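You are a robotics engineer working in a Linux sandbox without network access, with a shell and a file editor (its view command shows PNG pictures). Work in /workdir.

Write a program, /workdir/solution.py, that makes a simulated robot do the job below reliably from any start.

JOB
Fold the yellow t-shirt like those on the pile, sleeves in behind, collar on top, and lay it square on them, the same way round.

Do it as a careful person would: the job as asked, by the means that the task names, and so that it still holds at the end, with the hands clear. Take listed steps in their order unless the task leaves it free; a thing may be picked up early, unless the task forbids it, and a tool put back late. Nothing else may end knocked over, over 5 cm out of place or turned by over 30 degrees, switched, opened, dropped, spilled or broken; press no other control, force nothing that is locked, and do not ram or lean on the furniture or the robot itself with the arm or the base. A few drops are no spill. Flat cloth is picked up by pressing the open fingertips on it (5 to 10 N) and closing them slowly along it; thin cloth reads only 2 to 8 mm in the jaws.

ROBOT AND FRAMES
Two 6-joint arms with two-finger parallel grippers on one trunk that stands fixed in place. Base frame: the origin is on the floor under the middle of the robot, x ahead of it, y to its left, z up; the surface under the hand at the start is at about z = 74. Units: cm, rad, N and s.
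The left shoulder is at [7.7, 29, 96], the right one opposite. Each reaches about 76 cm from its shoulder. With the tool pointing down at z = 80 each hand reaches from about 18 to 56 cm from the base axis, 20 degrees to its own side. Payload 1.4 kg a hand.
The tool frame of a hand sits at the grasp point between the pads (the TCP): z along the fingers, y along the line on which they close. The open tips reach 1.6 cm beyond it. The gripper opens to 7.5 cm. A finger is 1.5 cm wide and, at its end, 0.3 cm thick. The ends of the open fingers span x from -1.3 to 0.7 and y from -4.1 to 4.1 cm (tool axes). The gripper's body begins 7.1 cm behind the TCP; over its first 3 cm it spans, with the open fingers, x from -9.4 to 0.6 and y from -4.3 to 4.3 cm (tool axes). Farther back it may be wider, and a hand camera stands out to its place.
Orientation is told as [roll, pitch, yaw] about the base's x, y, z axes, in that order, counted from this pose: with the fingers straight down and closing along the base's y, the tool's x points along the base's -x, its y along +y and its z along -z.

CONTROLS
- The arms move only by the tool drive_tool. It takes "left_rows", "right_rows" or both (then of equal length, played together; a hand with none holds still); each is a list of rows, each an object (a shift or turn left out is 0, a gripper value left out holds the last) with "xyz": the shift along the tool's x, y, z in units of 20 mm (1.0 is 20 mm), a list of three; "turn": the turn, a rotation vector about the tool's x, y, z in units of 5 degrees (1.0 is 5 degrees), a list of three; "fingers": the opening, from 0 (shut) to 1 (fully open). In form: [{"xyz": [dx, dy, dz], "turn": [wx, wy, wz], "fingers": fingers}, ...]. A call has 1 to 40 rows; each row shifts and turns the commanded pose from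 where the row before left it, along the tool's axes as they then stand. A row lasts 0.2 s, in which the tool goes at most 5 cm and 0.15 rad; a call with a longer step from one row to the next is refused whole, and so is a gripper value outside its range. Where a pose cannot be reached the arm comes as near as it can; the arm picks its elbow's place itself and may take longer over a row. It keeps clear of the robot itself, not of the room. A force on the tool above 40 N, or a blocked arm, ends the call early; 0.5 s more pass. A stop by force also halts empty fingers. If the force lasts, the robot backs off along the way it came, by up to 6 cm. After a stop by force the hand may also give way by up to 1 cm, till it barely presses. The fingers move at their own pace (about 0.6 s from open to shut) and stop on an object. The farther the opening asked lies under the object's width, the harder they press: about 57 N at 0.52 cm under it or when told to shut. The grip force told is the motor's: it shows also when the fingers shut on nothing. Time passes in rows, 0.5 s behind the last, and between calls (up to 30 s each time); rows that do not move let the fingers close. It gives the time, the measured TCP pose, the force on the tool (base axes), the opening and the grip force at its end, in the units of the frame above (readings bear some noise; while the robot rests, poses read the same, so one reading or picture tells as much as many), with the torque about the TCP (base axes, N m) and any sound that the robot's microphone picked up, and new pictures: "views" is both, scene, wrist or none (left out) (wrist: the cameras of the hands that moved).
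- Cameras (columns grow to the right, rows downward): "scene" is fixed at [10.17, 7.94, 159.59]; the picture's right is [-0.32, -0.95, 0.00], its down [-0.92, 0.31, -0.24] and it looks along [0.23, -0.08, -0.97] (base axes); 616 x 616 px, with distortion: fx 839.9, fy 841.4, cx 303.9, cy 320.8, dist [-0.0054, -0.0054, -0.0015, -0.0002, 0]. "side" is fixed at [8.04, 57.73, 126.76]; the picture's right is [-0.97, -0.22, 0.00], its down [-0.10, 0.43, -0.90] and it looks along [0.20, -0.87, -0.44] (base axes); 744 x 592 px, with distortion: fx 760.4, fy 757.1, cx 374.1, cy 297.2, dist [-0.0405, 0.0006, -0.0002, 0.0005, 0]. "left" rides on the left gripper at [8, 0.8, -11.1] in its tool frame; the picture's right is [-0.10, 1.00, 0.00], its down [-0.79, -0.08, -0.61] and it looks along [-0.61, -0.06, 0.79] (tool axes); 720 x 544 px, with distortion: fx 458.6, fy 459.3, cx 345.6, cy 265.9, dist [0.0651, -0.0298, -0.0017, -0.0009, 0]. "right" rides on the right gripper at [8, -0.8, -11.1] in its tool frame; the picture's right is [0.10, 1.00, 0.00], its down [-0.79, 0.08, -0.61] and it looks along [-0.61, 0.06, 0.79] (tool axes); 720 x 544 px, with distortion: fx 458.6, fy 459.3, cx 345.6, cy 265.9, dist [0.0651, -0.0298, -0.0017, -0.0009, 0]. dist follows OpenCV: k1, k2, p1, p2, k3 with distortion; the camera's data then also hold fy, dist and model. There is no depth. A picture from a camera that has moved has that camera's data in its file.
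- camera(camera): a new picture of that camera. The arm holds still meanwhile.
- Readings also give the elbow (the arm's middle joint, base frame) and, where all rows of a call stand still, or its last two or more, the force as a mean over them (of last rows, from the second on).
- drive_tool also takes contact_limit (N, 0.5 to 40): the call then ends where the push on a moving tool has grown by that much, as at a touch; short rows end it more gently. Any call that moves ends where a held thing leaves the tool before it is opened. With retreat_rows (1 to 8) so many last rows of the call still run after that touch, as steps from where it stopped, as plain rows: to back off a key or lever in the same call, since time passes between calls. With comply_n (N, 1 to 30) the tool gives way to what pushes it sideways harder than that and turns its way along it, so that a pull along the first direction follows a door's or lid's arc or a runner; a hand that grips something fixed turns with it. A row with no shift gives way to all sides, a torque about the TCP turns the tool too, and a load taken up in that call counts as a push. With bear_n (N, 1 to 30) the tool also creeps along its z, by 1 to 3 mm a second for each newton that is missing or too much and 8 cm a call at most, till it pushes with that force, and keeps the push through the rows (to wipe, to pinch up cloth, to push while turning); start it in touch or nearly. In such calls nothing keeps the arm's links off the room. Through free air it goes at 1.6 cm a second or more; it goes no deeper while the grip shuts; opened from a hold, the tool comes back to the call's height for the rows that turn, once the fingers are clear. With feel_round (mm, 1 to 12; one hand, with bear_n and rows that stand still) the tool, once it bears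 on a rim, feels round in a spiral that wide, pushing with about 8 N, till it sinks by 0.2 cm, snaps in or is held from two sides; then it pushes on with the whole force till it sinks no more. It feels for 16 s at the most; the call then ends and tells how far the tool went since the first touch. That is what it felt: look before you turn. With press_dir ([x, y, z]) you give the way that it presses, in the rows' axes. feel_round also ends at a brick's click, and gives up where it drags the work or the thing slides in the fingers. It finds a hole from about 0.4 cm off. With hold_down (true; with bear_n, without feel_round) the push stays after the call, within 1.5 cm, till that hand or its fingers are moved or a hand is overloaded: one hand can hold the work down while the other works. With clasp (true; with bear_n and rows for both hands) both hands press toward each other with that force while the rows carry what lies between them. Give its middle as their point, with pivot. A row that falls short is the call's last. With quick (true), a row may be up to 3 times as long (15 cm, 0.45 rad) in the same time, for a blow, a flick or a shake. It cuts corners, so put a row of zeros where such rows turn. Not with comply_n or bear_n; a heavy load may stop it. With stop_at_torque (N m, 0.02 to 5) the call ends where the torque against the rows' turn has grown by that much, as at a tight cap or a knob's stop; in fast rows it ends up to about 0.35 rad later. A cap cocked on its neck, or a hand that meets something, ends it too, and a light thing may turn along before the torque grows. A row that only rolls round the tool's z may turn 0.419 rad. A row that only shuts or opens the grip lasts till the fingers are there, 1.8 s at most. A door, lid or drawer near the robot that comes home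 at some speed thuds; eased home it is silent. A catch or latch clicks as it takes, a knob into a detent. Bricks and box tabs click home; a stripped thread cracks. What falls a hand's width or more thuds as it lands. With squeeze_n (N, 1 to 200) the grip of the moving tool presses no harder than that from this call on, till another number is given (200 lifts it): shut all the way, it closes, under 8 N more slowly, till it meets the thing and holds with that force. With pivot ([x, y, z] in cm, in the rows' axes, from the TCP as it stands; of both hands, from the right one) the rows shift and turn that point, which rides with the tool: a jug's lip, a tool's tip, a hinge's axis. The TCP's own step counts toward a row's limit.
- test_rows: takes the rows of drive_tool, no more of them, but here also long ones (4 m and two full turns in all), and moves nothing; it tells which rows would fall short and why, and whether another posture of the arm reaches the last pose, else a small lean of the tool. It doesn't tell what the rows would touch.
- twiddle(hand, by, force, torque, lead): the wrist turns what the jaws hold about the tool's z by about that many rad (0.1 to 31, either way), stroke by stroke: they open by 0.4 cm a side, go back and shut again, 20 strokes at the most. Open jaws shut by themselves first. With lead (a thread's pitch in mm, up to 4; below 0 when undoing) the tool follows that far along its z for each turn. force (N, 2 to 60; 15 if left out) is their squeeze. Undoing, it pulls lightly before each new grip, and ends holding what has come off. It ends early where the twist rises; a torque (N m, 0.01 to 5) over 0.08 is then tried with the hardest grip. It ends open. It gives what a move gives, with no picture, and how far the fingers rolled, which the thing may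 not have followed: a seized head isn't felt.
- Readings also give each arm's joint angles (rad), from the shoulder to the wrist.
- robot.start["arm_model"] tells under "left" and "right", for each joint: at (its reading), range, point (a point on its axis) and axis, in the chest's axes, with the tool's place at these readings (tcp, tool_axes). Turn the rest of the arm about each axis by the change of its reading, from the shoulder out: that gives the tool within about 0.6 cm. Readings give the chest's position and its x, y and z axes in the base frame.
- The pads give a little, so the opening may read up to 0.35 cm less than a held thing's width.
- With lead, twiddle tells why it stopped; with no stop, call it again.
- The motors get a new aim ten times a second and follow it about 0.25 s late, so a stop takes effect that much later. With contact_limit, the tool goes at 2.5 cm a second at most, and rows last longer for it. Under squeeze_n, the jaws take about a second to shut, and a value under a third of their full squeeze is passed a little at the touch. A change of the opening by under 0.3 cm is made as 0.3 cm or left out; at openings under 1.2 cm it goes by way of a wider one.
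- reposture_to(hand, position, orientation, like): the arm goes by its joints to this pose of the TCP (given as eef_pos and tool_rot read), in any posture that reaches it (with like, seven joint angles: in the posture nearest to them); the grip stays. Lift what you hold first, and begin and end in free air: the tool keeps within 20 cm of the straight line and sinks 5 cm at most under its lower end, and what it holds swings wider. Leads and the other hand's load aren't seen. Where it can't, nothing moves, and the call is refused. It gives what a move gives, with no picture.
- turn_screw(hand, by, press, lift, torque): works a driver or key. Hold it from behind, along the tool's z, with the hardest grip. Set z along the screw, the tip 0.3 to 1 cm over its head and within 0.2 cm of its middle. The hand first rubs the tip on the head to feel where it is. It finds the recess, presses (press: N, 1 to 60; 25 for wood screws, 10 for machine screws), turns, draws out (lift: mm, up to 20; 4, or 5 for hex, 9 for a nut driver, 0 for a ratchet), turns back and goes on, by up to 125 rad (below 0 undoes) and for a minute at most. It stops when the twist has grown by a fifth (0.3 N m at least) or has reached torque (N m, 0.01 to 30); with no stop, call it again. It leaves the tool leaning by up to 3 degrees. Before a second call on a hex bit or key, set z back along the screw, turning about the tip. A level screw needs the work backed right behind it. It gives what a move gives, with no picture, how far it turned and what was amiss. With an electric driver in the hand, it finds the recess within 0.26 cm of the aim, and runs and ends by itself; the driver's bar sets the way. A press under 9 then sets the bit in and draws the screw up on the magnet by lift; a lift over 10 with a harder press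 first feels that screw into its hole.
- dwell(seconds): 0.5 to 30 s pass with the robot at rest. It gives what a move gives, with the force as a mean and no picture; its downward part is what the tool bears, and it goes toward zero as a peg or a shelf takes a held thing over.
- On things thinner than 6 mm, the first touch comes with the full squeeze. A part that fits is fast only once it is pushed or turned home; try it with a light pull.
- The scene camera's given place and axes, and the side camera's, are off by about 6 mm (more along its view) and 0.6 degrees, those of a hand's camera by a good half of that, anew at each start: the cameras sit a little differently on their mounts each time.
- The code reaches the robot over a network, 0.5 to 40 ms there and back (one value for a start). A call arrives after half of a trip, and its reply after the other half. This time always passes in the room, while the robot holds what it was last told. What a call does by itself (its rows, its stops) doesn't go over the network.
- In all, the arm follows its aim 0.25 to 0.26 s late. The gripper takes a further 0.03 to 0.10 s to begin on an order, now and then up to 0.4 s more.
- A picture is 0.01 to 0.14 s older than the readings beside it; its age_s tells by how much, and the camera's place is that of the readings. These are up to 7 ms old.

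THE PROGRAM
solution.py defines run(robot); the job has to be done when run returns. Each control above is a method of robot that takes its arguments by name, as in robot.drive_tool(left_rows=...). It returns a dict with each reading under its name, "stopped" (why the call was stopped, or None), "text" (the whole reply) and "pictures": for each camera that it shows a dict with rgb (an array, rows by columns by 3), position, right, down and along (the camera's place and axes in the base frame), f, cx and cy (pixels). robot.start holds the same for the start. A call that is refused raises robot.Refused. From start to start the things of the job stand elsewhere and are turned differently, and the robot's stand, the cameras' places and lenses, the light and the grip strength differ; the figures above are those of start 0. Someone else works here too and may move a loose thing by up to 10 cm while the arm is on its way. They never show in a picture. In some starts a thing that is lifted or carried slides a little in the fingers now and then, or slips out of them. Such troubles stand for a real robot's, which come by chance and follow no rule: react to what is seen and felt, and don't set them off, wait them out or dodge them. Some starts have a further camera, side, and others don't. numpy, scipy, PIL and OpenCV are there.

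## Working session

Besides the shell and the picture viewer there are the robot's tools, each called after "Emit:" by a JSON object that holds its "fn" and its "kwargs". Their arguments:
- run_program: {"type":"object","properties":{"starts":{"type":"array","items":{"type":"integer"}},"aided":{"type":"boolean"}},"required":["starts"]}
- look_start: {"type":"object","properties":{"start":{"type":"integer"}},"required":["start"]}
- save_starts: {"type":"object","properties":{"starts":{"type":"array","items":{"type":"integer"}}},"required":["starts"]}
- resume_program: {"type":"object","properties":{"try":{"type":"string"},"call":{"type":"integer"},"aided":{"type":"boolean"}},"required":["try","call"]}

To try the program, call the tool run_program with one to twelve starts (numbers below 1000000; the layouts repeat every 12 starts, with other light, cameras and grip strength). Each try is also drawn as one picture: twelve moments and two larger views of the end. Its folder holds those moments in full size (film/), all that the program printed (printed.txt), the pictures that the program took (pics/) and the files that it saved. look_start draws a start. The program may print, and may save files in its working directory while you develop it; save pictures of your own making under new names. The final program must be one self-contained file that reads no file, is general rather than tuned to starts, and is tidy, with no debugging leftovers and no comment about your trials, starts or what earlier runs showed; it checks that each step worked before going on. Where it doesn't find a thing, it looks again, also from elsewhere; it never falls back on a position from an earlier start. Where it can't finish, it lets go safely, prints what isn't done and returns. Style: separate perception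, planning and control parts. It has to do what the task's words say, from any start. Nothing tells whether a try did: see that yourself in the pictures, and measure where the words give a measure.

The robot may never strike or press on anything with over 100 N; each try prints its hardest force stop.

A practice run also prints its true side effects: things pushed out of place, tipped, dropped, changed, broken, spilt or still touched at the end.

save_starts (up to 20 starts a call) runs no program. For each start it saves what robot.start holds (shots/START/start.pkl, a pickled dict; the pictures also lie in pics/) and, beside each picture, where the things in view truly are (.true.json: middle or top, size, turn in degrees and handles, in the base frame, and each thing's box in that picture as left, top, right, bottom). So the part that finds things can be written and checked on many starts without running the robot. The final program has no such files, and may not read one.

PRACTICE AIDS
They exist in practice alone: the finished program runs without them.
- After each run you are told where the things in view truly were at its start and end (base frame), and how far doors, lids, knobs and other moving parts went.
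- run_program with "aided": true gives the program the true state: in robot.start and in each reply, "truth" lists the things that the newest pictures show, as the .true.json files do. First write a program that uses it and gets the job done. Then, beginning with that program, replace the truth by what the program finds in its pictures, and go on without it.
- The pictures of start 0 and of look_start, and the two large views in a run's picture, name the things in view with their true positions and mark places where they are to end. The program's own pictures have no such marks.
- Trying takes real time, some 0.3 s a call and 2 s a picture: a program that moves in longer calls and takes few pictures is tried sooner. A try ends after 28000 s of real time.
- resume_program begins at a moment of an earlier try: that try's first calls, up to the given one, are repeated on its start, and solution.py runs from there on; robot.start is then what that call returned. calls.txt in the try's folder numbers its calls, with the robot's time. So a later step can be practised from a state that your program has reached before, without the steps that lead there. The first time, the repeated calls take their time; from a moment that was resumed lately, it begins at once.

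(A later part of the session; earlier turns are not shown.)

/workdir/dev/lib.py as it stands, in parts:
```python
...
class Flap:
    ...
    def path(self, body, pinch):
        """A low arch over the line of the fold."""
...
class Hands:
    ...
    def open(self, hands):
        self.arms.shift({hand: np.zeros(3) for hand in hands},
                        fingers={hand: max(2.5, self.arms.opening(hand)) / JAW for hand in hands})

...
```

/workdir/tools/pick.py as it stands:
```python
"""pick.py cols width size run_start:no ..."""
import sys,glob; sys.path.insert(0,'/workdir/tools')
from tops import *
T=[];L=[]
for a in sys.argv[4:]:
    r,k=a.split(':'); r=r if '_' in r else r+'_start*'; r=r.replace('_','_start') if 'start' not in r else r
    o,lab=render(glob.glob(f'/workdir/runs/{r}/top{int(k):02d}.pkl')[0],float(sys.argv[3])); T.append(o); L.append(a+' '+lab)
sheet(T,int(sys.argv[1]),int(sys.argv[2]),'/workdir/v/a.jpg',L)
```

Emit:
{"fn": "run_program", "kwargs": {"starts": [24,25,26,27,28,29,30,31,32,33,34,35], "aided": true}}

```text
start 24: the program ran to its end; ended at 796 s after 523 calls; force stops 0; side effects: none; picture: runs/081_start24/film.png
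truly, at the start (base frame, cm): yellow t-shirt middle [37.7, 0.4, 76.2], its own corners (two of the hem, then the upper outer ends) [[34.4, -6.1, 75.7], [33.4, -3.0, 74.1], [39.1, -2.1, 74.1], [28.6, 7.7, 74.1]], the middle of its top edge [40.2, 3.3, 74.4], 23% lying open; folded red t-shirt middle [37.9, -35.3, 79.1], turned -109.0 degrees; folded white t-shirt middle [37.3, -36.0, 77.0], turned -108.0 degrees; folded blue t-shirt middle [38.0, -35.6, 75.0], turned -111.0 degrees
truly, at the end (base frame, cm): yellow t-shirt middle [41.2, 2.3, 74.4], its own corners (two of the hem, then the upper outer ends) [[60.3, 16.1, 74.5], [61.1, -11.0, 74.3], [34.6, -19.5, 74.7], [31.3, 23.3, 74.5]], the middle of its top edge [23.7, 1.2, 74.4], 94% lying open; folded red t-shirt middle [37.9, -35.3, 79.1], turned -109.0 degrees; folded white t-shirt middle [37.3, -36.0, 77.0], turned -108.0 degrees; folded blue t-shirt middle [38.0, -35.6, 75.0], turned -111.0 degrees

start 25: the program ran to its end; ended at 784 s after 489 calls; force stops 0; side effects: none; picture: runs/081_start25/film.png
truly, at the start (base frame, cm): yellow t-shirt middle [38.3, 8.4, 76.2], its own corners (two of the hem, then the upper outer ends) [[33.2, 3.2, 75.7], [33.1, 6.4, 74.1], [38.9, 5.5, 74.1], [31.7, 18.0, 74.1]], the middle of its top edge [41.5, 10.4, 74.4], 23% lying open; folded red t-shirt middle [33.9, -22.0, 79.1], turned -93.0 degrees; folded white t-shirt middle [33.8, -22.7, 77.0], turned -92.0 degrees; folded blue t-shirt middle [34.3, -22.1, 75.0], turned -95.0 degrees
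truly, at the end (base frame, cm): yellow t-shirt middle [42.7, 9.0, 74.6], its own corners (two of the hem, then the upper outer ends) [[26.0, 18.4, 75.8], [26.2, -4.1, 75.7], [52.3, -9.0, 74.2], [48.7, 27.2, 74.4]], the middle of its top edge [60.0, 8.9, 74.2], 85% lying open; folded red t-shirt middle [34.4, -24.2, 79.1], turned -82.0 degrees; folded blue t-shirt middle [34.6, -23.2, 75.0], turned -88.0 degrees

start 26: the program ran to its end; ended at 775 s after 530 calls; force stops 0; side effects: none; picture: runs/081_start26/film.png
truly, at the start (base frame, cm): yellow t-shirt middle [36.7, 1.5, 76.2], its own corners (two of the hem, then the upper outer ends) [[32.2, -4.2, 75.7], [31.8, -1.0, 74.1], [37.6, -1.3, 74.1], [29.4, 10.5, 74.1]], the middle of its top edge [39.8, 3.7, 74.4], 23% lying open; folded red t-shirt middle [31.5, -24.2, 79.1], turned -86.0 degrees; folded white t-shirt middle [31.4, -24.6, 77.0], turned -85.0 degrees; folded blue t-shirt middle [32.0, -24.2, 75.0], turned -88.0 degrees
truly, at the end (base frame, cm): yellow t-shirt middle [33.1, 13.5, 74.6], its own corners (two of the hem, then the upper outer ends) [[25.7, 37.8, 74.7], [39.8, 15.9, 74.1], [25.3, -8.8, 74.6], [52.0, 22.1, 74.6]], the middle of its top edge [41.7, 1.6, 74.2], 67% lying open; folded red t-shirt middle [31.5, -24.2, 79.1], turned -86.0 degrees; folded white t-shirt middle [31.4, -24.6, 77.0], turned -85.0 degrees; folded blue t-shirt middle [32.0, -24.2, 75.0], turned -88.0 degrees

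start 27: the program ran to its end; ended at 792 s after 511 calls; force stops 0; side effects: none; picture: runs/081_start27/film.png
truly, at the start (base frame, cm): yellow t-shirt middle [43.5, 0.5, 76.2], its own corners (two of the hem, then the upper outer ends) [[36.8, -2.3, 75.7], [38.0, 0.7, 74.1], [43.0, -2.4, 74.1], [41.3, 11.9, 74.1]], the middle of its top edge [47.3, 1.0, 74.4], 23% lying open; folded red t-shirt middle [40.1, -31.5, 79.1], turned -122.0 degrees; folded white t-shirt middle [39.1, -32.0, 77.0], turned -120.0 degrees; folded blue t-shirt middle [39.9, -31.6, 75.0], turned -123.0 degrees
truly, at the end (base frame, cm): yellow t-shirt middle [36.3, 7.2, 74.6], its own corners (two of the hem, then the upper outer ends) [[49.2, -8.7, 74.2], [29.3, -13.4, 75.6], [41.3, 12.2, 75.0], [50.5, 20.1, 74.1]], the middle of its top edge [29.2, 22.8, 74.2], 72% lying open; folded red t-shirt middle [40.1, -31.5, 79.1], turned -122.0 degrees; folded white t-shirt middle [39.1, -32.0, 77.0], turned -120.0 degrees; folded blue t-shirt middle [39.9, -31.6, 75.0], turned -123.0 degrees

start 28: the program ran to its end; ended at 763 s after 490 calls; force stops 0; side effects: none; picture: runs/081_start28/film.png
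truly, at the start (base frame, cm): yellow t-shirt middle [45.9, -14.9, 76.2], its own corners (two of the hem, then the upper outer ends) [[39.6, -18.5, 75.7], [40.5, -15.4, 74.1], [45.8, -17.8, 74.1], [42.4, -3.8, 74.1]], the middle of its top edge [49.6, -14.0, 74.4], 23% lying open; folded red t-shirt middle [36.3, -36.4, 79.1], turned -85.0 degrees; folded white t-shirt middle [36.2, -36.8, 77.0], turned -84.0 degrees; folded blue t-shirt middle [36.8, -36.3, 75.0], turned -87.0 degrees
truly, at the end (base frame, cm): yellow t-shirt middle [44.3, 10.3, 75.6], its own corners (two of the hem, then the upper outer ends) [[32.8, -9.6, 75.2], [40.8, 8.7, 74.2], [50.3, 28.4, 76.6], [53.5, 12.5, 76.0]], the middle of its top edge [46.6, 12.2, 74.2], 41% lying open; folded red t-shirt middle [36.3, -36.4, 79.1], turned -85.0 degrees; folded blue t-shirt middle [36.8, -36.3, 75.0], turned -87.0 degrees; folded white t-shirt middle [36.2, -36.8, 77.0], turned -84.0 degrees

start 29: the program ran to its end; ended at 778 s after 499 calls; force stops 0; side effects: none; picture: runs/081_start29/film.png
truly, at the start (base frame, cm): yellow t-shirt middle [38.1, -11.4, 76.2], its own corners (two of the hem, then the upper outer ends) [[31.6, -14.7, 75.7], [32.6, -11.6, 74.1], [37.8, -14.3, 74.1], [35.1, -0.2, 74.1]], the middle of its top edge [41.9, -10.6, 74.4], 24% lying open; folded red t-shirt middle [29.7, -39.1, 79.1], turned -88.0 degrees; folded white t-shirt middle [29.7, -39.6, 77.0], turned -87.0 degrees; folded blue t-shirt middle [30.2, -39.1, 75.0], turned -90.0 degrees
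truly, at the end (base frame, cm): yellow t-shirt middle [46.2, 1.7, 75.4], its own corners (two of the hem, then the upper outer ends) [[53.4, 2.8, 74.5], [51.5, -8.1, 74.2], [49.5, 3.1, 74.8], [47.4, 4.1, 75.2]], the middle of its top edge [54.9, 1.5, 74.8], 32% lying open; folded red t-shirt middle [29.7, -39.1, 79.1], turned -88.0 degrees; folded white t-shirt middle [29.7, -39.6, 77.0], turned -87.0 degrees; folded blue t-shirt middle [30.2, -39.1, 75.0], turned -90.0 degrees

start 30: the program ran to its end; ended at 762 s after 496 calls; force stops 0; side effects: none; picture: runs/081_start30/film.png
truly, at the start (base frame, cm): yellow t-shirt middle [45.7, -0.8, 76.2], its own corners (two of the hem, then the upper outer ends) [[38.6, -2.6, 75.7], [40.2, 0.2, 74.1], [44.8, -3.5, 74.1], [45.1, 10.9, 74.1]], the middle of its top edge [49.5, -0.8, 74.4], 23% lying open; folded red t-shirt middle [50.0, -23.7, 79.1], turned -111.0 degrees; folded white t-shirt middle [49.4, -24.3, 77.0], turned -110.0 degrees; folded blue t-shirt middle [50.0, -24.0, 75.0], turned -113.0 degrees
truly, at the end (base frame, cm): yellow t-shirt middle [43.0, 12.3, 74.5], its own corners (two of the hem, then the upper outer ends) [[46.4, -1.6, 75.8], [25.4, 2.5, 74.5], [28.7, 31.5, 74.6], [65.6, 7.3, 74.8]], the middle of its top edge [51.7, 26.9, 74.2], 87% lying open; folded red t-shirt middle [50.0, -23.7, 79.1], turned -111.0 degrees; folded white t-shirt middle [49.4, -24.3, 77.0], turned -110.0 degrees; folded blue t-shirt middle [50.0, -24.0, 75.0], turned -113.0 degrees

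start 31: the program ran to its end; ended at 769 s after 522 calls; force stops 0; side effects: none; picture: runs/081_start31/film.png
truly, at the start (base frame, cm): yellow t-shirt middle [30.5, -5.9, 76.2], its own corners (two of the hem, then the upper outer ends) [[24.7, -10.2, 75.7], [25.1, -7.1, 74.1], [30.7, -8.8, 74.1], [25.7, 4.6, 74.1]], the middle of its top edge [34.1, -4.5, 74.4], 23% lying open; folded red t-shirt middle [32.6, -25.4, 79.1], turned -91.0 degrees; folded white t-shirt middle [32.5, -26.1, 77.0], turned -90.0 degrees; folded blue t-shirt middle [33.0, -25.5, 75.0], turned -93.0 degrees
truly, at the end (base frame, cm): yellow t-shirt middle [38.6, 8.1, 74.6], its own corners (two of the hem, then the upper outer ends) [[27.4, -3.7, 74.9], [43.4, -14.3, 74.7], [62.1, 8.5, 75.0], [25.4, 23.6, 74.4]], the middle of its top edge [43.7, 22.6, 74.2], 82% lying open; folded white t-shirt middle [32.9, -26.7, 77.0], turned -85.0 degrees; folded blue t-shirt middle [33.4, -26.2, 75.0], turned -88.0 degrees; folded red t-shirt middle [34.0, -28.0, 79.1], turned -81.0 degrees

start 32: the program ran to its end; ended at 787 s after 492 calls; force stops 0; side effects: none; picture: runs/081_start32/film.png
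truly, at the start (base frame, cm): yellow t-shirt middle [40.1, 8.4, 76.2], its own corners (two of the hem, then the upper outer ends) [[35.5, 2.8, 75.7], [35.2, 5.9, 74.1], [41.0, 5.6, 74.1], [32.8, 17.4, 74.1]], the middle of its top edge [43.2, 10.6, 74.4], 23% lying open; folded red t-shirt middle [47.6, -25.7, 79.1], turned -97.0 degrees; folded white t-shirt middle [47.4, -26.4, 77.0], turned -96.0 degrees; folded blue t-shirt middle [47.9, -25.8, 75.0], turned -99.0 degrees
truly, at the end (base frame, cm): yellow t-shirt middle [33.1, 14.6, 74.7], its own corners (two of the hem, then the upper outer ends) [[39.3, 34.9, 75.7], [49.2, 11.5, 74.2], [24.3, -8.1, 74.6], [39.2, 30.4, 74.6]], the middle of its top edge [38.1, 7.0, 74.6], 56% lying open; folded red t-shirt middle [47.6, -25.7, 79.1], turned -97.0 degrees; folded white t-shirt middle [47.4, -26.4, 77.0], turned -96.0 degrees; folded blue t-shirt middle [47.9, -25.8, 75.0], turned -99.0 degrees

start 33: the program ran to its end; ended at 789 s after 540 calls; force stops 0; side effects: none; picture: runs/081_start33/film.png
truly, at the start (base frame, cm): yellow t-shirt middle [52.8, 6.5, 76.2], its own corners (two of the hem, then the upper outer ends) [[46.9, 2.3, 75.7], [47.4, 5.5, 74.1], [52.9, 3.6, 74.1], [48.2, 17.1, 74.1]], the middle of its top edge [56.4, 7.8, 74.4], 23% lying open; folded red t-shirt middle [43.4, -25.6, 79.1], turned -90.0 degrees; folded white t-shirt middle [43.4, -26.2, 77.0], turned -89.0 degrees; folded blue t-shirt middle [43.9, -25.7, 75.0], turned -91.0 degrees
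truly, at the end (base frame, cm): yellow t-shirt middle [39.5, 15.3, 74.6], its own corners (two of the hem, then the upper outer ends) [[58.5, 2.6, 74.2], [55.0, 29.8, 75.3], [33.0, 35.9, 75.2], [30.8, -7.3, 75.0]], the middle of its top edge [38.8, 14.4, 74.2], 73% lying open; folded red t-shirt middle [43.8, -25.9, 79.1], turned -88.0 degrees; folded white t-shirt middle [43.5, -26.3, 77.0], turned -87.0 degrees; folded blue t-shirt middle [44.1, -25.8, 75.0], turned -90.0 degrees

start 34: the program ran to its end; ended at 767 s after 506 calls; force stops 0; side effects: none; picture: runs/081_start34/film.png
truly, at the start (base frame, cm): yellow t-shirt middle [50.9, 33.1, 76.2], its own corners (two of the hem, then the upper outer ends) [[45.5, 28.3, 75.7], [45.7, 31.5, 74.1], [51.4, 30.3, 74.1], [45.0, 43.2, 74.1]], the middle of its top edge [54.3, 34.9, 74.4], 23% lying open; folded red t-shirt middle [51.7, -7.2, 79.1], turned -61.0 degrees; folded white t-shirt middle [51.8, -8.0, 77.0], turned -60.0 degrees; folded blue t-shirt middle [52.0, -7.1, 75.0], turned -63.0 degrees
truly, at the end (base frame, cm): yellow t-shirt middle [45.8, 31.2, 75.6], its own corners (two of the hem, then the upper outer ends) [[41.5, 46.4, 74.2], [43.0, 33.8, 74.2], [44.4, 9.2, 75.8], [46.5, 49.9, 74.6]], the middle of its top edge [49.1, 29.9, 77.3], 35% lying open; folded red t-shirt middle [51.7, -7.2, 79.1], turned -61.0 degrees; folded white t-shirt middle [51.8, -8.0, 77.0], turned -60.0 degrees; folded blue t-shirt middle [52.0, -7.1, 75.0], turned -63.0 degrees; twine spool middle [55.8, -49.5, 77.7], turned -90.0 degrees

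start 35: the program ran to its end; ended at 776 s after 520 calls; force stops 1, the hardest at 40 N; side effects: none; picture: runs/081_start35/film.png
truly, at the start (base frame, cm): yellow t-shirt middle [30.7, 9.6, 76.2], its own corners (two of the hem, then the upper outer ends) [[27.5, 3.1, 75.7], [26.5, 6.1, 74.1], [32.2, 7.2, 74.1], [21.5, 16.7, 74.1]], the middle of its top edge [33.2, 12.5, 74.4], 24% lying open; folded red t-shirt middle [59.1, -8.7, 79.1], turned -27.0 degrees; folded white t-shirt middle [59.3, -8.9, 77.0], turned -26.0 degrees; folded blue t-shirt middle [59.0, -8.1, 75.0], turned -29.0 degrees
truly, at the end (base frame, cm): yellow t-shirt middle [41.2, 20.9, 74.7], its own corners (two of the hem, then the upper outer ends) [[59.6, 27.2, 76.1], [57.6, 16.3, 75.1], [34.2, 1.5, 74.1], [35.0, 35.5, 74.1]], the middle of its top edge [24.6, 20.1, 74.2], 75% lying open; folded red t-shirt middle [59.1, -8.7, 79.1], turned -27.0 degrees; folded blue t-shirt middle [59.0, -8.1, 75.0], turned -29.0 degrees; folded white t-shirt middle [59.3, -8.9, 77.0], turned -26.0 degrees; clothes basket middle [85.1, 5.2, 78.2], turned -45.0 degrees
```

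```bash
cd /workdir && python3 tools/brief.py 081 && cat > tools/after.py <<'E'
"""after.py run key [cols width size]: sheet of the surveys last made before log lines starting with key"""
import glob,re,os,sys
picks=[]
for d in sorted(glob.glob(f'/workdir/runs/{sys.argv[1]}_start*'),key=lambda d:int(d.split('start')[-1])):
    n=0
    for l in open(d+'/log.txt'):
        if 'SURVEY' in l: n=int(l.split()[1])
        if re.match(sys.argv[2],l.strip()):
            for o in map(int,os.environ.get('O','0').split(',')):
                p=f"{sys.argv[1]}_{d.split('start')[-1]}:{n+o}"
                if p not in picks and os.path.exists(d+f'/top{n+o:02d}.pkl'): picks.append(p)
print(len(picks)); os.system('python3 /workdir/tools/pick.py '+' '.join(sys.argv[3:6] or ['8','235','56'])+' '+' '.join(picks))
E
python3 tools/after.py 081 FLAT
```

```text
24: AABS@137[0.50@160]S@160[0.34@187]ffff half@249 P@273 !a pinch left the lower half of the packe!  P@310 !a pinch left the lower half of the packe!  P@347 !a pinch left the lower half of the packe! AABDS@469[0.74@496]S@496 |t796.5 cpu 76 real 3207
25: AABCH !no safe way for the arms! DDCS@239[0.28@263]S@263[0.19@286]ffff half@340 P@360 !the shirt is not folded neatly! AABH |t784.5 cpu 79 real 3139
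26: AABCCS@200[0.29@234]ffff half@300 P@328 !a pinch left the lower half of the packe!  P@369 !a pinch left the lower half of the packe!  P@410 !a pinch left the lower half of the packe! ~AAB |t774.8 cpu 79 real 2929
27: AABHHDDCS@299 !no safe way for the arms! CH !no safe way for the arms! AABCHD |t791.9 cpu 95 real 3042
28: A~ABDHS@207[2.84@248]DCS@319[0.45@346]S@346[0.27@369]ffff half@423 P@443 !the shirt is not folded neatly! AA |t763.2 cpu 75 real 2820
29: AABS@138[0.43@162]ffff half@220 P@240 !the shirt is not folded neatly! AABC !no safe way for the arms! CS@342[0.65@369]S@369[0.52@396]f~fff half@458 P@478 !the shirt is not folded neatly!  |t777.7 cpu 77 real 3036
30: AABHDCDC<<AABDHC !no safe way for the arms!  |t761.7 cpu 88 real 2828
31: AABCS@179[0.27@209]ffff half@283 P@311 !the shirt is not folded neatly! AABCDC !no safe way for the arms! D |t769.2 cpu 83 real 3005
32: AABCS@161[0.29@183]ffff !the sides are not folded in neatly! AAS@270[0.98@293]S@293[0.66@317]S@317[0.36@341]ff~ff half@399 P@419 !the shirt is not folded neatly! AAB |t787.3 cpu 74 real 3152
33: AABDCCDAABCC~~~ !a pinch took no hold! AAB |t788.7 cpu 83 real 2967
34: AABC~~~ !a pinch took no hold! AABS@260[0.52@298]S@298[0.47@320]ffff !the sides are not folded in neatly! AABC !no safe way for the arms! AA |t767.0 cpu 83 real 2794
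35: AABCCD !a move ended early: stopped in row 4 (le! AABCDS@397[0.65@427]S@427[0.58@457]S@457[0.45@487]ff |t776.0 cpu 79 real 3090
22
```

View /workdir/v/a.jpg

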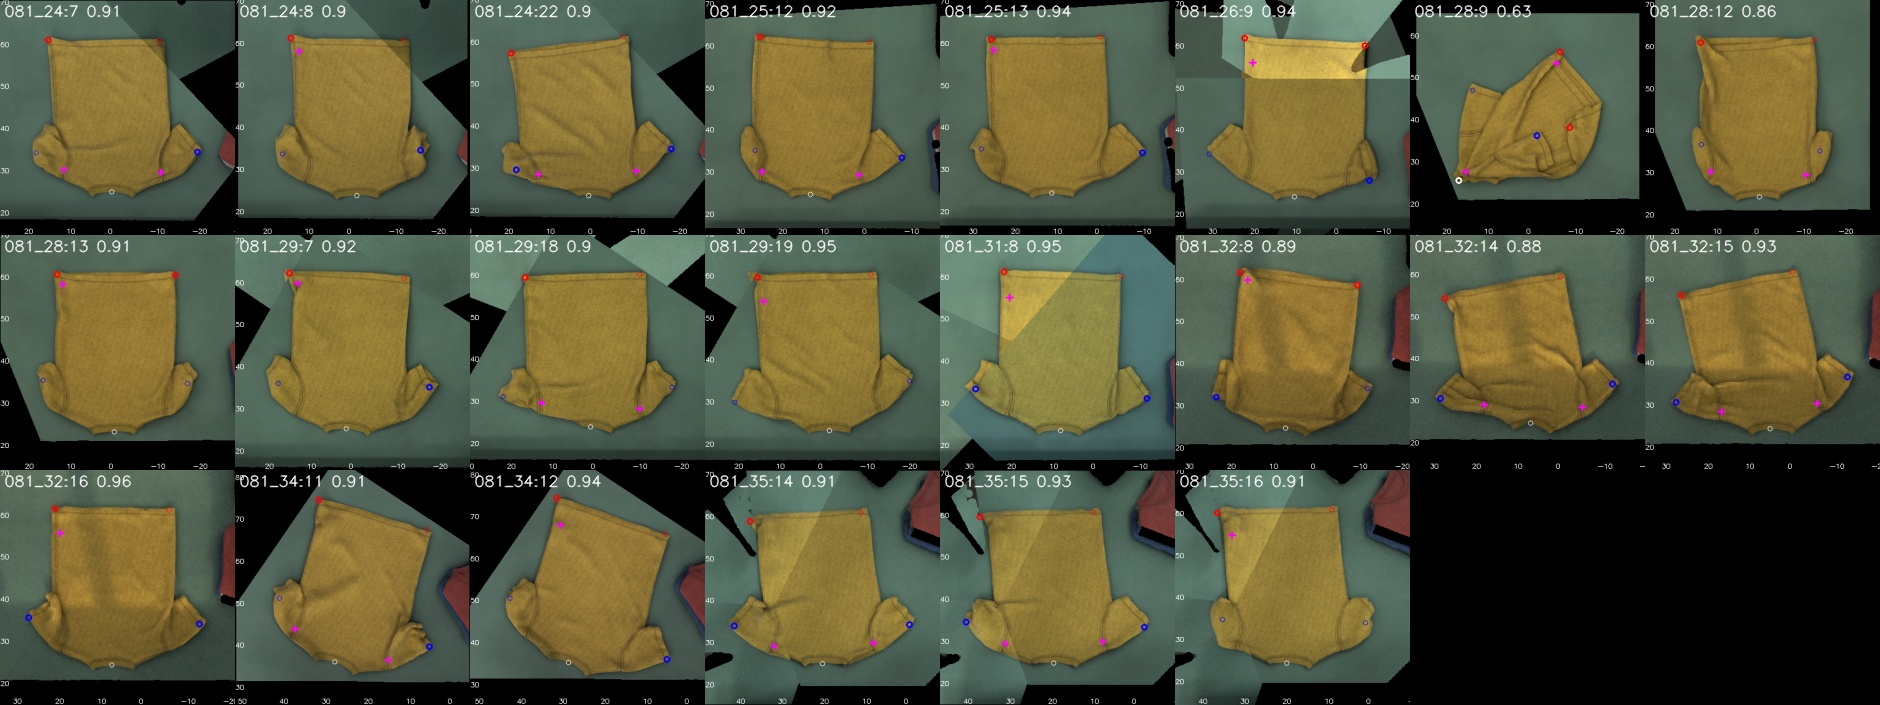

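```bash
cd /workdir && for s in 24 25 26 28 29 31 32 34 35; do echo "== $s"; grep "VARIANT\|STRIP\|PACKET\|HALVE\|overhang\|peek" runs/081_start$s/log.txt | cut -c1-130; done; python3 tools/pick.py 8 235 46 081_24:9 081_24:10 081_24:12 081_24:14 081_25:14 081_25:15 081_25:17 081_25:18 081_26:10 081_26:11 081_26:13 081_26:15 081_28:14 081_28:15 081_28:17 081_28:18 081_29:8 081_29:9 081_29:11 081_29:12 081_29:20 081_29:21 081_29:23 081_29:23 081_31:9 081_31:10 081_31:12 081_31:13 081_32:17 081_32:18 081_32:20 081_32:21 081_32:9 081_32:10 081_34:13 081_34:14
```

```text
== 24
  VARIANT 0 side 1.0
  VARIANT 1 side -1.0
  STRIP (42.9,-0.8,180) size [36.8 18.2] h0.6 fill 0.94 stray 0.4
  HALVE (28.7,-0.7,360) held [14.2 -0. ] hem [ 1.4 -0.6] 17.0
  PACKET (46.9,-1.6,356) size [19.  20.5] h1.5 fill 0.89 stray 0.4 [-0.9  1.8]
  overhang [1.3 1.1] extra [1.6 1.4]
  peek left 57 7
  peek right 0 64
  PACKET (47.7,-1.7,1) size [18.9 20.5] h1.5 fill 0.87 stray 0.5 [-0.8  2.1]
  overhang [ 1.1 -0.9] extra [1.4 0. ]
  peek left 8 56
  peek right 43 21
  PACKET (48.7,-1.0,2) size [18.3 20.4] h1.5 fill 0.90 stray 0.5 [-0.8  1.7]
  overhang [ 2.3 -1.8] extra [1.2 0.4]
  peek left 0 64
  peek right 56 8
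== 25
  VARIANT 1 side 1.0
  VARIANT 2 side -1.0
  STRIP (43.6,12.8,181) size [37.3 18.9] h0.6 fill 0.89 stray 1.1
  HALVE (29.7,12.5,1) held [14. -0.] hem [0.9 1.7] 18.0
  PACKET (47.3,13.7,357) size [18.4 22.5] h1.5 fill 0.86 stray 0.4 [-1.7  1.4]
== 26
  VARIANT 2 side 1.0
  VARIANT 3 side -1.0
  STRIP (44.7,10.1,171) size [38.2 17.2] h0.6 fill 0.92 stray 0.6
  HALVE (30.4,12.4,351) held [14.4  0. ] hem [-0.  -0.3] 16.7
  PACKET (49.4,10.3,350) size [19.2 20.4] h1.5 fill 0.89 stray 0.7 [-1.6 -0.1]
  overhang [2.1 0.5] extra [2.4 0.6]
  peek left 45 19
  peek right 64 0
  PACKET (49.9,10.7,354) size [18.8 19.8] h1.5 fill 0.90 stray 0.3 [-1.2 -0.1]
  overhang [ 2.3 -0.9] extra [1.7 0.6]
  peek left 64 0
  peek right 23 41
  PACKET (50.4,11.1,357) size [18.9 19.7] h1.5 fill 0.90 stray 0.2 [-1.6 -0.3]
  overhang [ 3.  -1.7] extra [1.8 0.4]
  peek left 49 15
  peek right 64 0
== 28
  VARIANT 0 side 1.0
  VARIANT 1 side -1.0
  STRIP (42.8,-0.7,179) size [37.8 19.8] h0.6 fill 0.90 stray 0.6
  HALVE (28.4,-0.2,359) held [14.4 -0.2] hem [0.8 0.6] 18.6
  PACKET (47.5,-0.4,3) size [19.7 21.1] h1.5 fill 0.90 stray 0.4 [-1.2  1.6]
== 29
  VARIANT 1 side 1.0
  VARIANT 2 side -1.0
  STRIP (44.2,1.2,176) size [37.2 19.7] h0.6 fill 0.90 stray 0.7
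  HALVE (30.2,1.8,356) held [14.   0.3] hem [1.2 0.1] 19.3
  PACKET (48.2,0.8,359) size [19.4 21.8] h1.5 fill 0.90 stray 0.6 [-1.4  0.5]
  VARIANT 3 side 1.0
  VARIANT 0 side -1.0
  STRIP (42.3,1.1,184) size [37.4 18.2] h0.6 fill 0.91 stray 0.7
  HALVE (28.6,-0.2,4) held [13.8  0.3] hem [1.4 0.4] 16.2
  PACKET (46.8,0.9,5) size [18.5 23.6] h1.5 fill 0.90 stray 0.3 [-1.1  1.8]
== 31
  VARIANT 3 side 1.0
  VARIANT 0 side -1.0
  STRIP (42.3,11.0,175) size [38.  19.6] h0.6 fill 0.88 stray 0.6
  HALVE (28.5,11.5,355) held [13.8  0.8] hem [0.5 0.4] 18.8
  PACKET (47.3,10.6,358) size [19.1 21.3] h1.5 fill 0.88 stray 0.6 [-0.1 -0.3]
== 32
  VARIANT 0 side 1.0
  VARIANT 1 side -1.0
  STRIP (42.9,5.5,171) size [37.4 20.5] h0.6 fill 0.91 stray 0.5
  VARIANT 2 side 1.0
  VARIANT 3 side -1.0
  STRIP (43.6,8.6,181) size [37.4 20.2] h0.6 fill 0.91 stray 0.5
  HALVE (29.4,8.0,1) held [14.2  0.2] hem [ 1.2 -0.8] 17.3
  PACKET (47.5,7.8,355) size [19.1 21.8] h1.5 fill 0.88 stray 0.6 [-1.2  1. ]
== 34
  VARIANT 2 side 1.0
  VARIANT 3 side -1.0
  STRIP (52.7,22.0,164) size [34.9 18.5] h0.6 fill 0.90 stray 0.9
== 35
  VARIANT 3 side 1.0
  VARIANT 0 side -1.0
```

View /workdir/v/a.jpg

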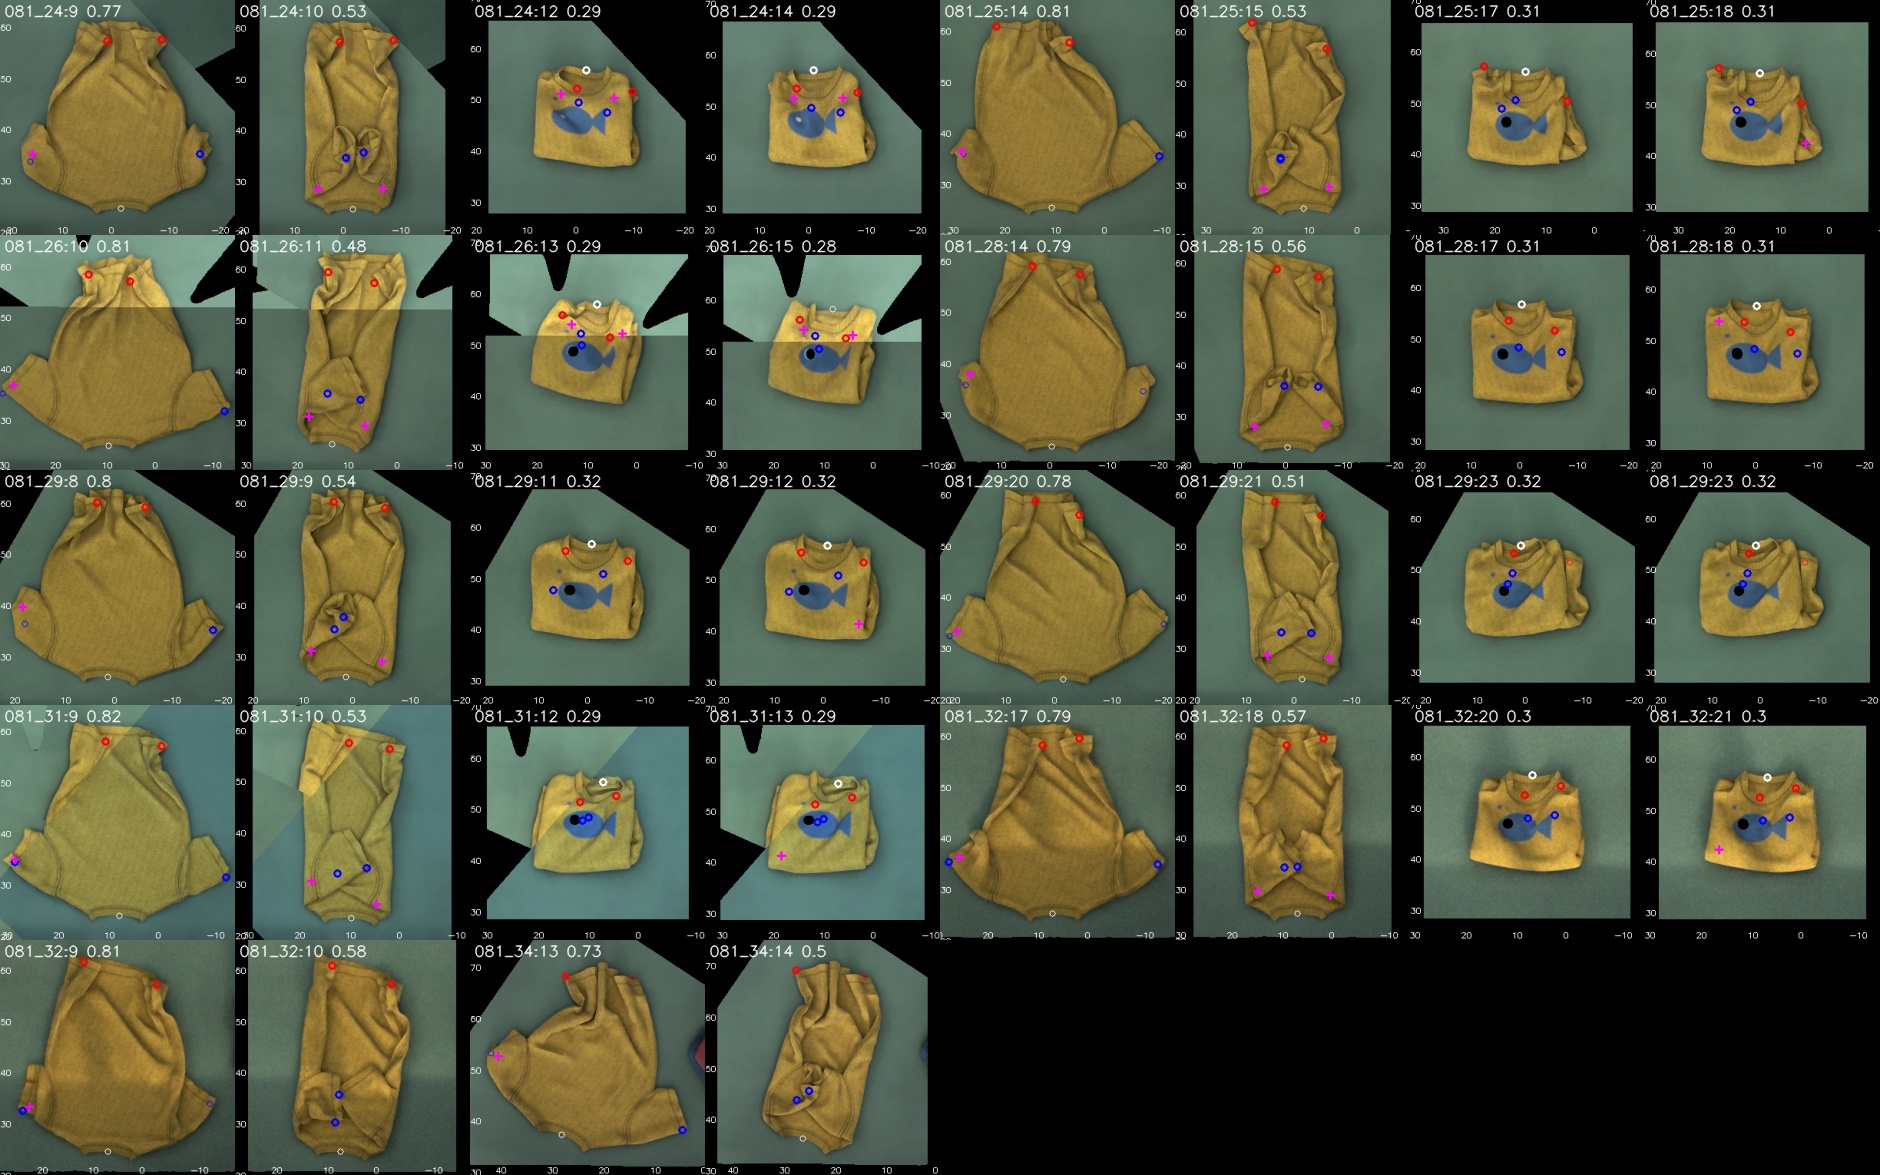

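```bash
cd /workdir && for d in runs/0[4-7]*; do [ -f $d/log.txt ] && echo "$(basename $d) $(stat -c %y $d/solution.py | cut -c12-19) $(stat -c %y $d/log.txt | cut -c12-19) $(grep -m1 -o 't=[0-9.]*' $d/log.txt) $(grep -o 't=[0-9.]*' $d/log.txt | tail -1) $(grep END\  $d/log.txt | tail -1)"; done | awk '{k=substr($1,1,3); if(k!=p) print; p=k}'; head -c 600 exp/p[1-8].py | cut -c1-150 | head -70
```

```text
040_start2 09:17:58 09:20:11 t=0.34140602097013684 t=0.30132014145263497 
041_start2 09:21:05 09:22:58 t= t= 
042_start2 09:23:40 09:25:05 t=0.3036141984756525 t= 
043_start2 09:29:25 09:30:23 t=0.3036141984756525 t=0.28717675628822187 
044_start2 09:31:13 09:33:40 t=344.0 t=390.0 
045_start2 09:34:57 09:38:53 t=393.7 t=446.8 
046_start2 09:41:40 09:43:44 t=0.47126391016819036 t=0.20905480696178552 
047_start2 09:44:19 09:45:27 t=0.4724565023993488 t=0.36099088598053675 
048_start2 09:46:02 09:47:17 t=0.4724565023993488 t=0.3382733888821961 
049_start2 09:49:26 09:50:46 t=287.9 t=324.8 
050_start0 10:03:25 10:04:53 t=4.0 t=87.4 
051_start0 10:15:22 10:41:57 t=4.1 t=651.7 END cpu 67 real 1594
052_start0 11:11:13 11:40:22 t=3.6 t=623.4 END cpu 51 real 1749
053_start5 11:46:22 11:57:16 t=348.1 t=433.6 END cpu 8 real 653
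054_start5 11:57:52 12:00:00 t=347.9 t=431.2 END cpu 6 real 126
055_start5 12:00:34 12:06:46 t=348.1 t=584.9 END cpu 21 real 371
056_start5 12:08:18 12:09:24 t=347.9 t=390.2 END cpu 4 real 65
057_start5 12:09:58 12:11:04 t=348.0 t=390.3 END cpu 4 real 66
058_start5 12:11:35 12:12:39 t=347.9 t=389.7 END cpu 4 real 63
059_start5 12:13:12 12:14:28 t=348.2 t=391.6 END cpu 4 real 76
060_start5 12:15:01 12:16:13 t=348.0 t=390.9 END cpu 4 real 71
061_start5 12:16:45 12:18:00 t=348.1 t=390.3 END cpu 4 real 74
062_start5 12:22:58 12:24:59 t=348.1 t=432.5 END cpu 7 real 120
063_start5 12:25:33 12:27:34 t=348.1 t=432.4 END cpu 7 real 120
064_start5 12:28:09 12:30:08 t=348.2 t=430.9 END cpu 7 real 119
065_start5 12:30:43 12:32:49 t=348.1 t=431.7 END cpu 6 real 125
066_start5 12:34:28 12:40:07 t=348.1 t=559.8 END cpu 16 real 339
067_start5 12:48:38 12:53:53 t=348.0 t=535.8 END cpu 18 real 314
068_start5 12:55:35 12:59:45 t=348.0 t=507.1 END cpu 13 real 249
069_start5 13:01:58 13:07:12 t=347.9 t=544.1 END cpu 16 real 313
070_start5 13:14:17 13:20:04 t=449.9 t=543.1 END cpu 11 real 346
071_start5 13:23:25 13:28:59 t=449.8 t=607.4 END cpu 12 real 333
072_start5 13:32:05 13:36:22 t=449.9 t=546.8 END cpu 10 real 257
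073_start5 13:51:43 13:55:43 t=450.1 t=561.3 END cpu 14 real 239
074_start5 13:58:25 14:00:50 t=497.7 t=515.8 END cpu 3 real 144
075_start5 14:01:56 14:05:51 t=497.7 t=586.9 END cpu 10 real 234
076_start5 14:07:11 14:10:44 t=497.8 t=586.3 END cpu 10 real 213
077_start5 14:11:53 14:13:27 t=497.7 t=525.0 END cpu 3 real 94
078_start5 14:14:47 14:33:47 t=497.7 t=1032.9 END cpu 47 real 1139
079_start5 14:38:05 14:43:18 t=450.1 t=588.1 END cpu 18 real 312
==> exp/p1.py <==
CFG['max_t']=620
SHOULDER=[SHOULDER,Spot((14.4,12.9),(0.86,0.5),strictness=2.0),Spot((12.9,15.0),(0.81,0.59),strictness=2.0)][start_no()%3]

==> exp/p2.py <==
# (u, bite, line, extra, lean) for side +1, -1
V=[((-16.5,1.8,7.7,3.0,0.6),(-16.5,1.8,7.7,1.0,0.6)),
   ((-12.0,1.8,7.7,3.0,0.6),(-8.0,1.8,8.0,3.0,0.6)),
   ((-16.5,1.5,7.7,5.0,0.0),(-14.0,1.8,7.7,3.0,0.0))][variant(53)%3]
def flap(job,top,body,spot,line,extra,lean):
    grasp=job.grasps.either_hand(spot.pinch(top,body.to_table)); (hand,pinch),=grasp.pinches.items()
    job.hands.take(top,grasp); yaw=job.hands.held[hand]+grasp.frame.turn
    u,v0=body.to_local(pinch.place); side=np.sign(v0); v0=abs(v0); r=v0-line; v1=2*line-v0+1.3; H=r+extra; vp=max(v0-H+0.5,v1+0.5)
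    pts=np.array([(u,side*v
==> exp/p3.py <==
# hold u bias, du, line, extra
V=[(0,3,8.3,-1),(0,5.5,8.3,-1),(-0.9,3,8.3,-1),(0,3,8.3,3),(-0.9,5,8.3,2),(-2,3,8.3,3)][variant(56)%6]
def flap(job,top,body,pinch,line,extra,du,lean=0.6):
    grasp=job.grasps.either_hand(pinch); (hand,pinch),=grasp.pinches.items()
    job.hands.take(top,grasp); yaw=job.hands.held[hand]+grasp.frame.turn
    u,v0=body.to_local(pinch.place); side=np.sign(v0); v0=abs(v0); r=v0-line; v1=2*line-v0+1.3; H=r+extra; vp=max(v0-H+0.5,v1+0.5)
    pts=np.array([(u+du*k,side*v,z) for k,v,z in ((0.2,v0-0.35*(v0-vp),0.55*H),(0.6,vp,H),(0.9,v1+0.25*(vp-v1),0.6*H),(1,v1,2.0))])

==> exp/p4.py <==
# hem op: (u or 'c', line, du, extra) ; sleeve op: (du,line,extra)
V=[((('c',7.5,3.0,1.0),('c',7.0,4.5,2.0)),(0,8.3,-1)),
   (((-14,7.7,3.0,1.0),(-14,7.2,3.0,3.0)),(1.5,8.3,-1)),
   (((-12,7.7,2.0,3.0),(-12,7.7,2.0,0.5)),(1.5,8.3,-2.5)),
   (((-16.5,7.2,4.5,1.0),(-16.5,7.2,3.0,-0.5)),(0,8.3,-2.5))][variant(62)%4]
def flap(job,top,body,pinch,line,du,extra,lean=0.6):
    grasp=job.grasps.either_hand(pinch); (hand,pinch),=grasp.pinches.items()
    job.hands.take(top,grasp); yaw=job.hands.held[hand]+grasp.frame.turn
    u,v0=body.to_local(pinch.place); side=np.sign(v0); v0=abs(v0); r=v0-line; v1=2
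==> exp/p5.py <==
VAR=dict(sc=0.2,ang=0.3,hb=2.2,wide=1.0,pb=3.0,flick=2.0,endsc=0.2,fwd=0.0)
def skew(yaw): return wrap(2*yaw+np.pi)/2
def flip(H,lane,path,parts,speed=2.5,last=None):
    goals={h:[Goal(above(lane.to_table((a,SIDE[h]*H.gap/2)),z),yaw=H.held[h]+lane.turn-2*k*skew(H.held[h])) for (a,z),k in zip(path,parts)] for h in H
    for h in goals:
        if last: goals[h].append(last[h])
        H.held[h]-=2*parts[-1]*skew(H.held[h])
    H.move(goals,speed)
def unpinch(H,hand,pinch,again=False):
    A=H.arms; closing=unit(A.told[hand][1][:2,1]); sweep=closing*np.sign(closing@pinch.outward)*pinch.op
==> exp/p6.py <==
VAR=dict(sb=3.0,ang=0.45,pull=1,pb=2.6,sc=0.2,back=5.5,flick=2.5)
def skew(yaw): return wrap(2*yaw+np.pi)/2
def fold_hem(job,top):
    H=job.hands; A=job.arms
    strip=Packet.around(top,job.expected.turn); log('  STRIP',show(strip)); a=VAR['ang']
    sp=Spot((strip.size[0]/2-1.8,strip.size[1]/2-1.6),(np.cos(a),np.sin(a)),edge_at,VAR['sb'],6.0)
    grasp=job.grasps.either_way([spot.pinch(top,strip.to_table,height=0.6,scoop=0.08) for spot in sp.pair()])
    H.take(top,grasp)
    start=strip.to_local(grasp.frame.origin); lane=Frame(strip.to_table((start[0],0)),strip.turn+np.pi)
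    hem=start[0]+
==> exp/p7.py <==
def lay_on_pile(job):
    H=job.hands; A=job.arms
    for back,bite,sc,force,sink in TRIALS:
        top=job.eyes.survey(1.5); packet=Packet.around(top,job.expected.turn); log('  PACKET',show(packet),'TRIAL',back,bite,sc,force,sink)
        side=Spot((packet.size[0]/2-back,packet.size[1]/2),(0,1),edge_at,bite,6.0)
        grasp=job.grasps.rated({h:spot.pinch(top,packet.to_table,height=1.0,scoop=sc,force=force,sink=sink) for h,spot in zip(HANDS,side.pair())},0.0)
        H.take(top,grasp); A.robot.camera(camera='side')
        A.shift({h:6*UP for h in HANDS})
        A.robot.camera(camera='side
==> exp/p8.py <==
def pinch(self, hand, pinch):
    closing = unit(self.arms.told[hand][1][:2, 1])
    sweep = -closing * np.sign(closing @ pinch.outward) * pinch.opening / 2
    self.arms.shift({hand: above(pinch.place - sweep, pinch.height + 2.2) - self.arms.tip(hand)}, speed=0.8, fingers={hand: pinch.opening / JAW})
```

```bash
cd /workdir && cat exp/p2.py | cut -c1-260; tail -12 exp/p3.py | cut -c1-260;  tail -14 exp/p4.py | cut -c1-260; P=""; for r in 053 054 055 062 063 064 065; do for f in $(ls runs/${r}_start5/top*.pkl | head -5); do P="$P ${r}_5:$(basename $f .pkl | cut -c4-)"; done; done; echo $P; python3 tools/pick.py 10 188 48 $P
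```

```text
# (u, bite, line, extra, lean) for side +1, -1
V=[((-16.5,1.8,7.7,3.0,0.6),(-16.5,1.8,7.7,1.0,0.6)),
   ((-12.0,1.8,7.7,3.0,0.6),(-8.0,1.8,8.0,3.0,0.6)),
   ((-16.5,1.5,7.7,5.0,0.0),(-14.0,1.8,7.7,3.0,0.0))][variant(53)%3]
def flap(job,top,body,spot,line,extra,lean):
    grasp=job.grasps.either_hand(spot.pinch(top,body.to_table)); (hand,pinch),=grasp.pinches.items()
    job.hands.take(top,grasp); yaw=job.hands.held[hand]+grasp.frame.turn
    u,v0=body.to_local(pinch.place); side=np.sign(v0); v0=abs(v0); r=v0-line; v1=2*line-v0+1.3; H=r+extra; vp=max(v0-H+0.5,v1+0.5)
    pts=np.array([(u,side*v,z) for v,z in ((v0-0.35*(v0-vp),0.55*H),(vp,H),(v1+0.25*(vp-v1),0.65*H),(v1,2.0))])
    job.hands.move({hand:[Goal(t,yaw=yaw,lean=lean*pinch.outward+1e-3) for t in above(body.to_table(pts),pts[:,2])]},2.0)
    log('  lean',np.degrees(yaw_and_lean(job.arms.told[hand][1])[1]))
    job.hands.release(away_from=pinch.place)
def fold_side(job,top=None):
    body=job.expected
    for side,(u,bite,line,extra,lean) in zip((1,-1),V):
        flap(job,top,body,Spot((u,14.1),(0,1),edge_at,bite,6.0).on(side),line,extra,lean); top=job.eyes.survey()
    for side in (1,-1):
        cloth=body.to_local(top.points); c=cloth[cloth[:,0]>-2]
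        flap(job,top,body,replace(SLEEVE.on(side),point=c[(side*c[:,1]).argmax()]),8.0,-1.0,0.6); top=job.eyes.survey()
    log('  STRIP',show(Packet.around(top,body.turn)))
Job.fold_side=fold_side
    log('  from',u,v0)
    job.hands.release(away_from=pinch.place)
def fold_side(job,top=None):
    body=job.expected; bias,du,line,extra=V
    for side in (1,-1):
        c=body.to_local(top.outline); c=c[(c[:,0]>-2)&(side*c[:,1]>16.5)]; n=unit([bias,side]); tip=c[(c@n).argmax()]
        if bias: tip=c[np.abs(c@n-(c@n).max())<0.6].mean(0)
        o=unit([bias*0.4,side]); out=body.to_table(o)-body.origin
        flap(job,top,body,Pinch(body.to_table(tip)-2.2*out,out,3.5,strictness=6),line,extra,du)
    top=job.eyes.survey()
    log('  STRIP',show(Packet.around(top,body.turn)))
Job.fold_side=fold_side
    log('  from',u,v0)
    job.hands.release(away_from=pinch.place)
def fold_side(job,top=None):
    body=job.expected
    for side,(u,line,du,extra) in zip((1,-1),V[0]):
        spot=HEM_CORNER if u=='c' else Spot((u,14.1),(0,1),edge_at,2.0,6.0)
        flap(job,top,body,spot.on(side).pinch(top,body.to_table),line,du,extra)
    top=job.eyes.survey(); du,line,extra=V[1]
    for side in (1,-1):
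        c=body.to_local(top.outline); c=c[(c[:,0]>-2)]; tip=c[(side*c[:,1]).argmax()]; out=body.to_table((0,side))-body.origin
        flap(job,top,body,Pinch(body.to_table(tip)-2.2*out,out,3.5,strictness=6),line,du,extra)
    top=job.eyes.survey()
    log('  STRIP',show(Packet.around(top,body.turn)))
Job.fold_side=fold_side
053_5:01 053_5:02 053_5:03 053_5:04 053_5:05 054_5:01 054_5:02 054_5:03 054_5:04 054_5:05 055_5:01 055_5:02 055_5:03 055_5:04 055_5:05 062_5:01 062_5:02 062_5:03 063_5:01 063_5:02 063_5:03 064_5:01 064_5:02 064_5:03 065_5:01 065_5:02 065_5:03
```

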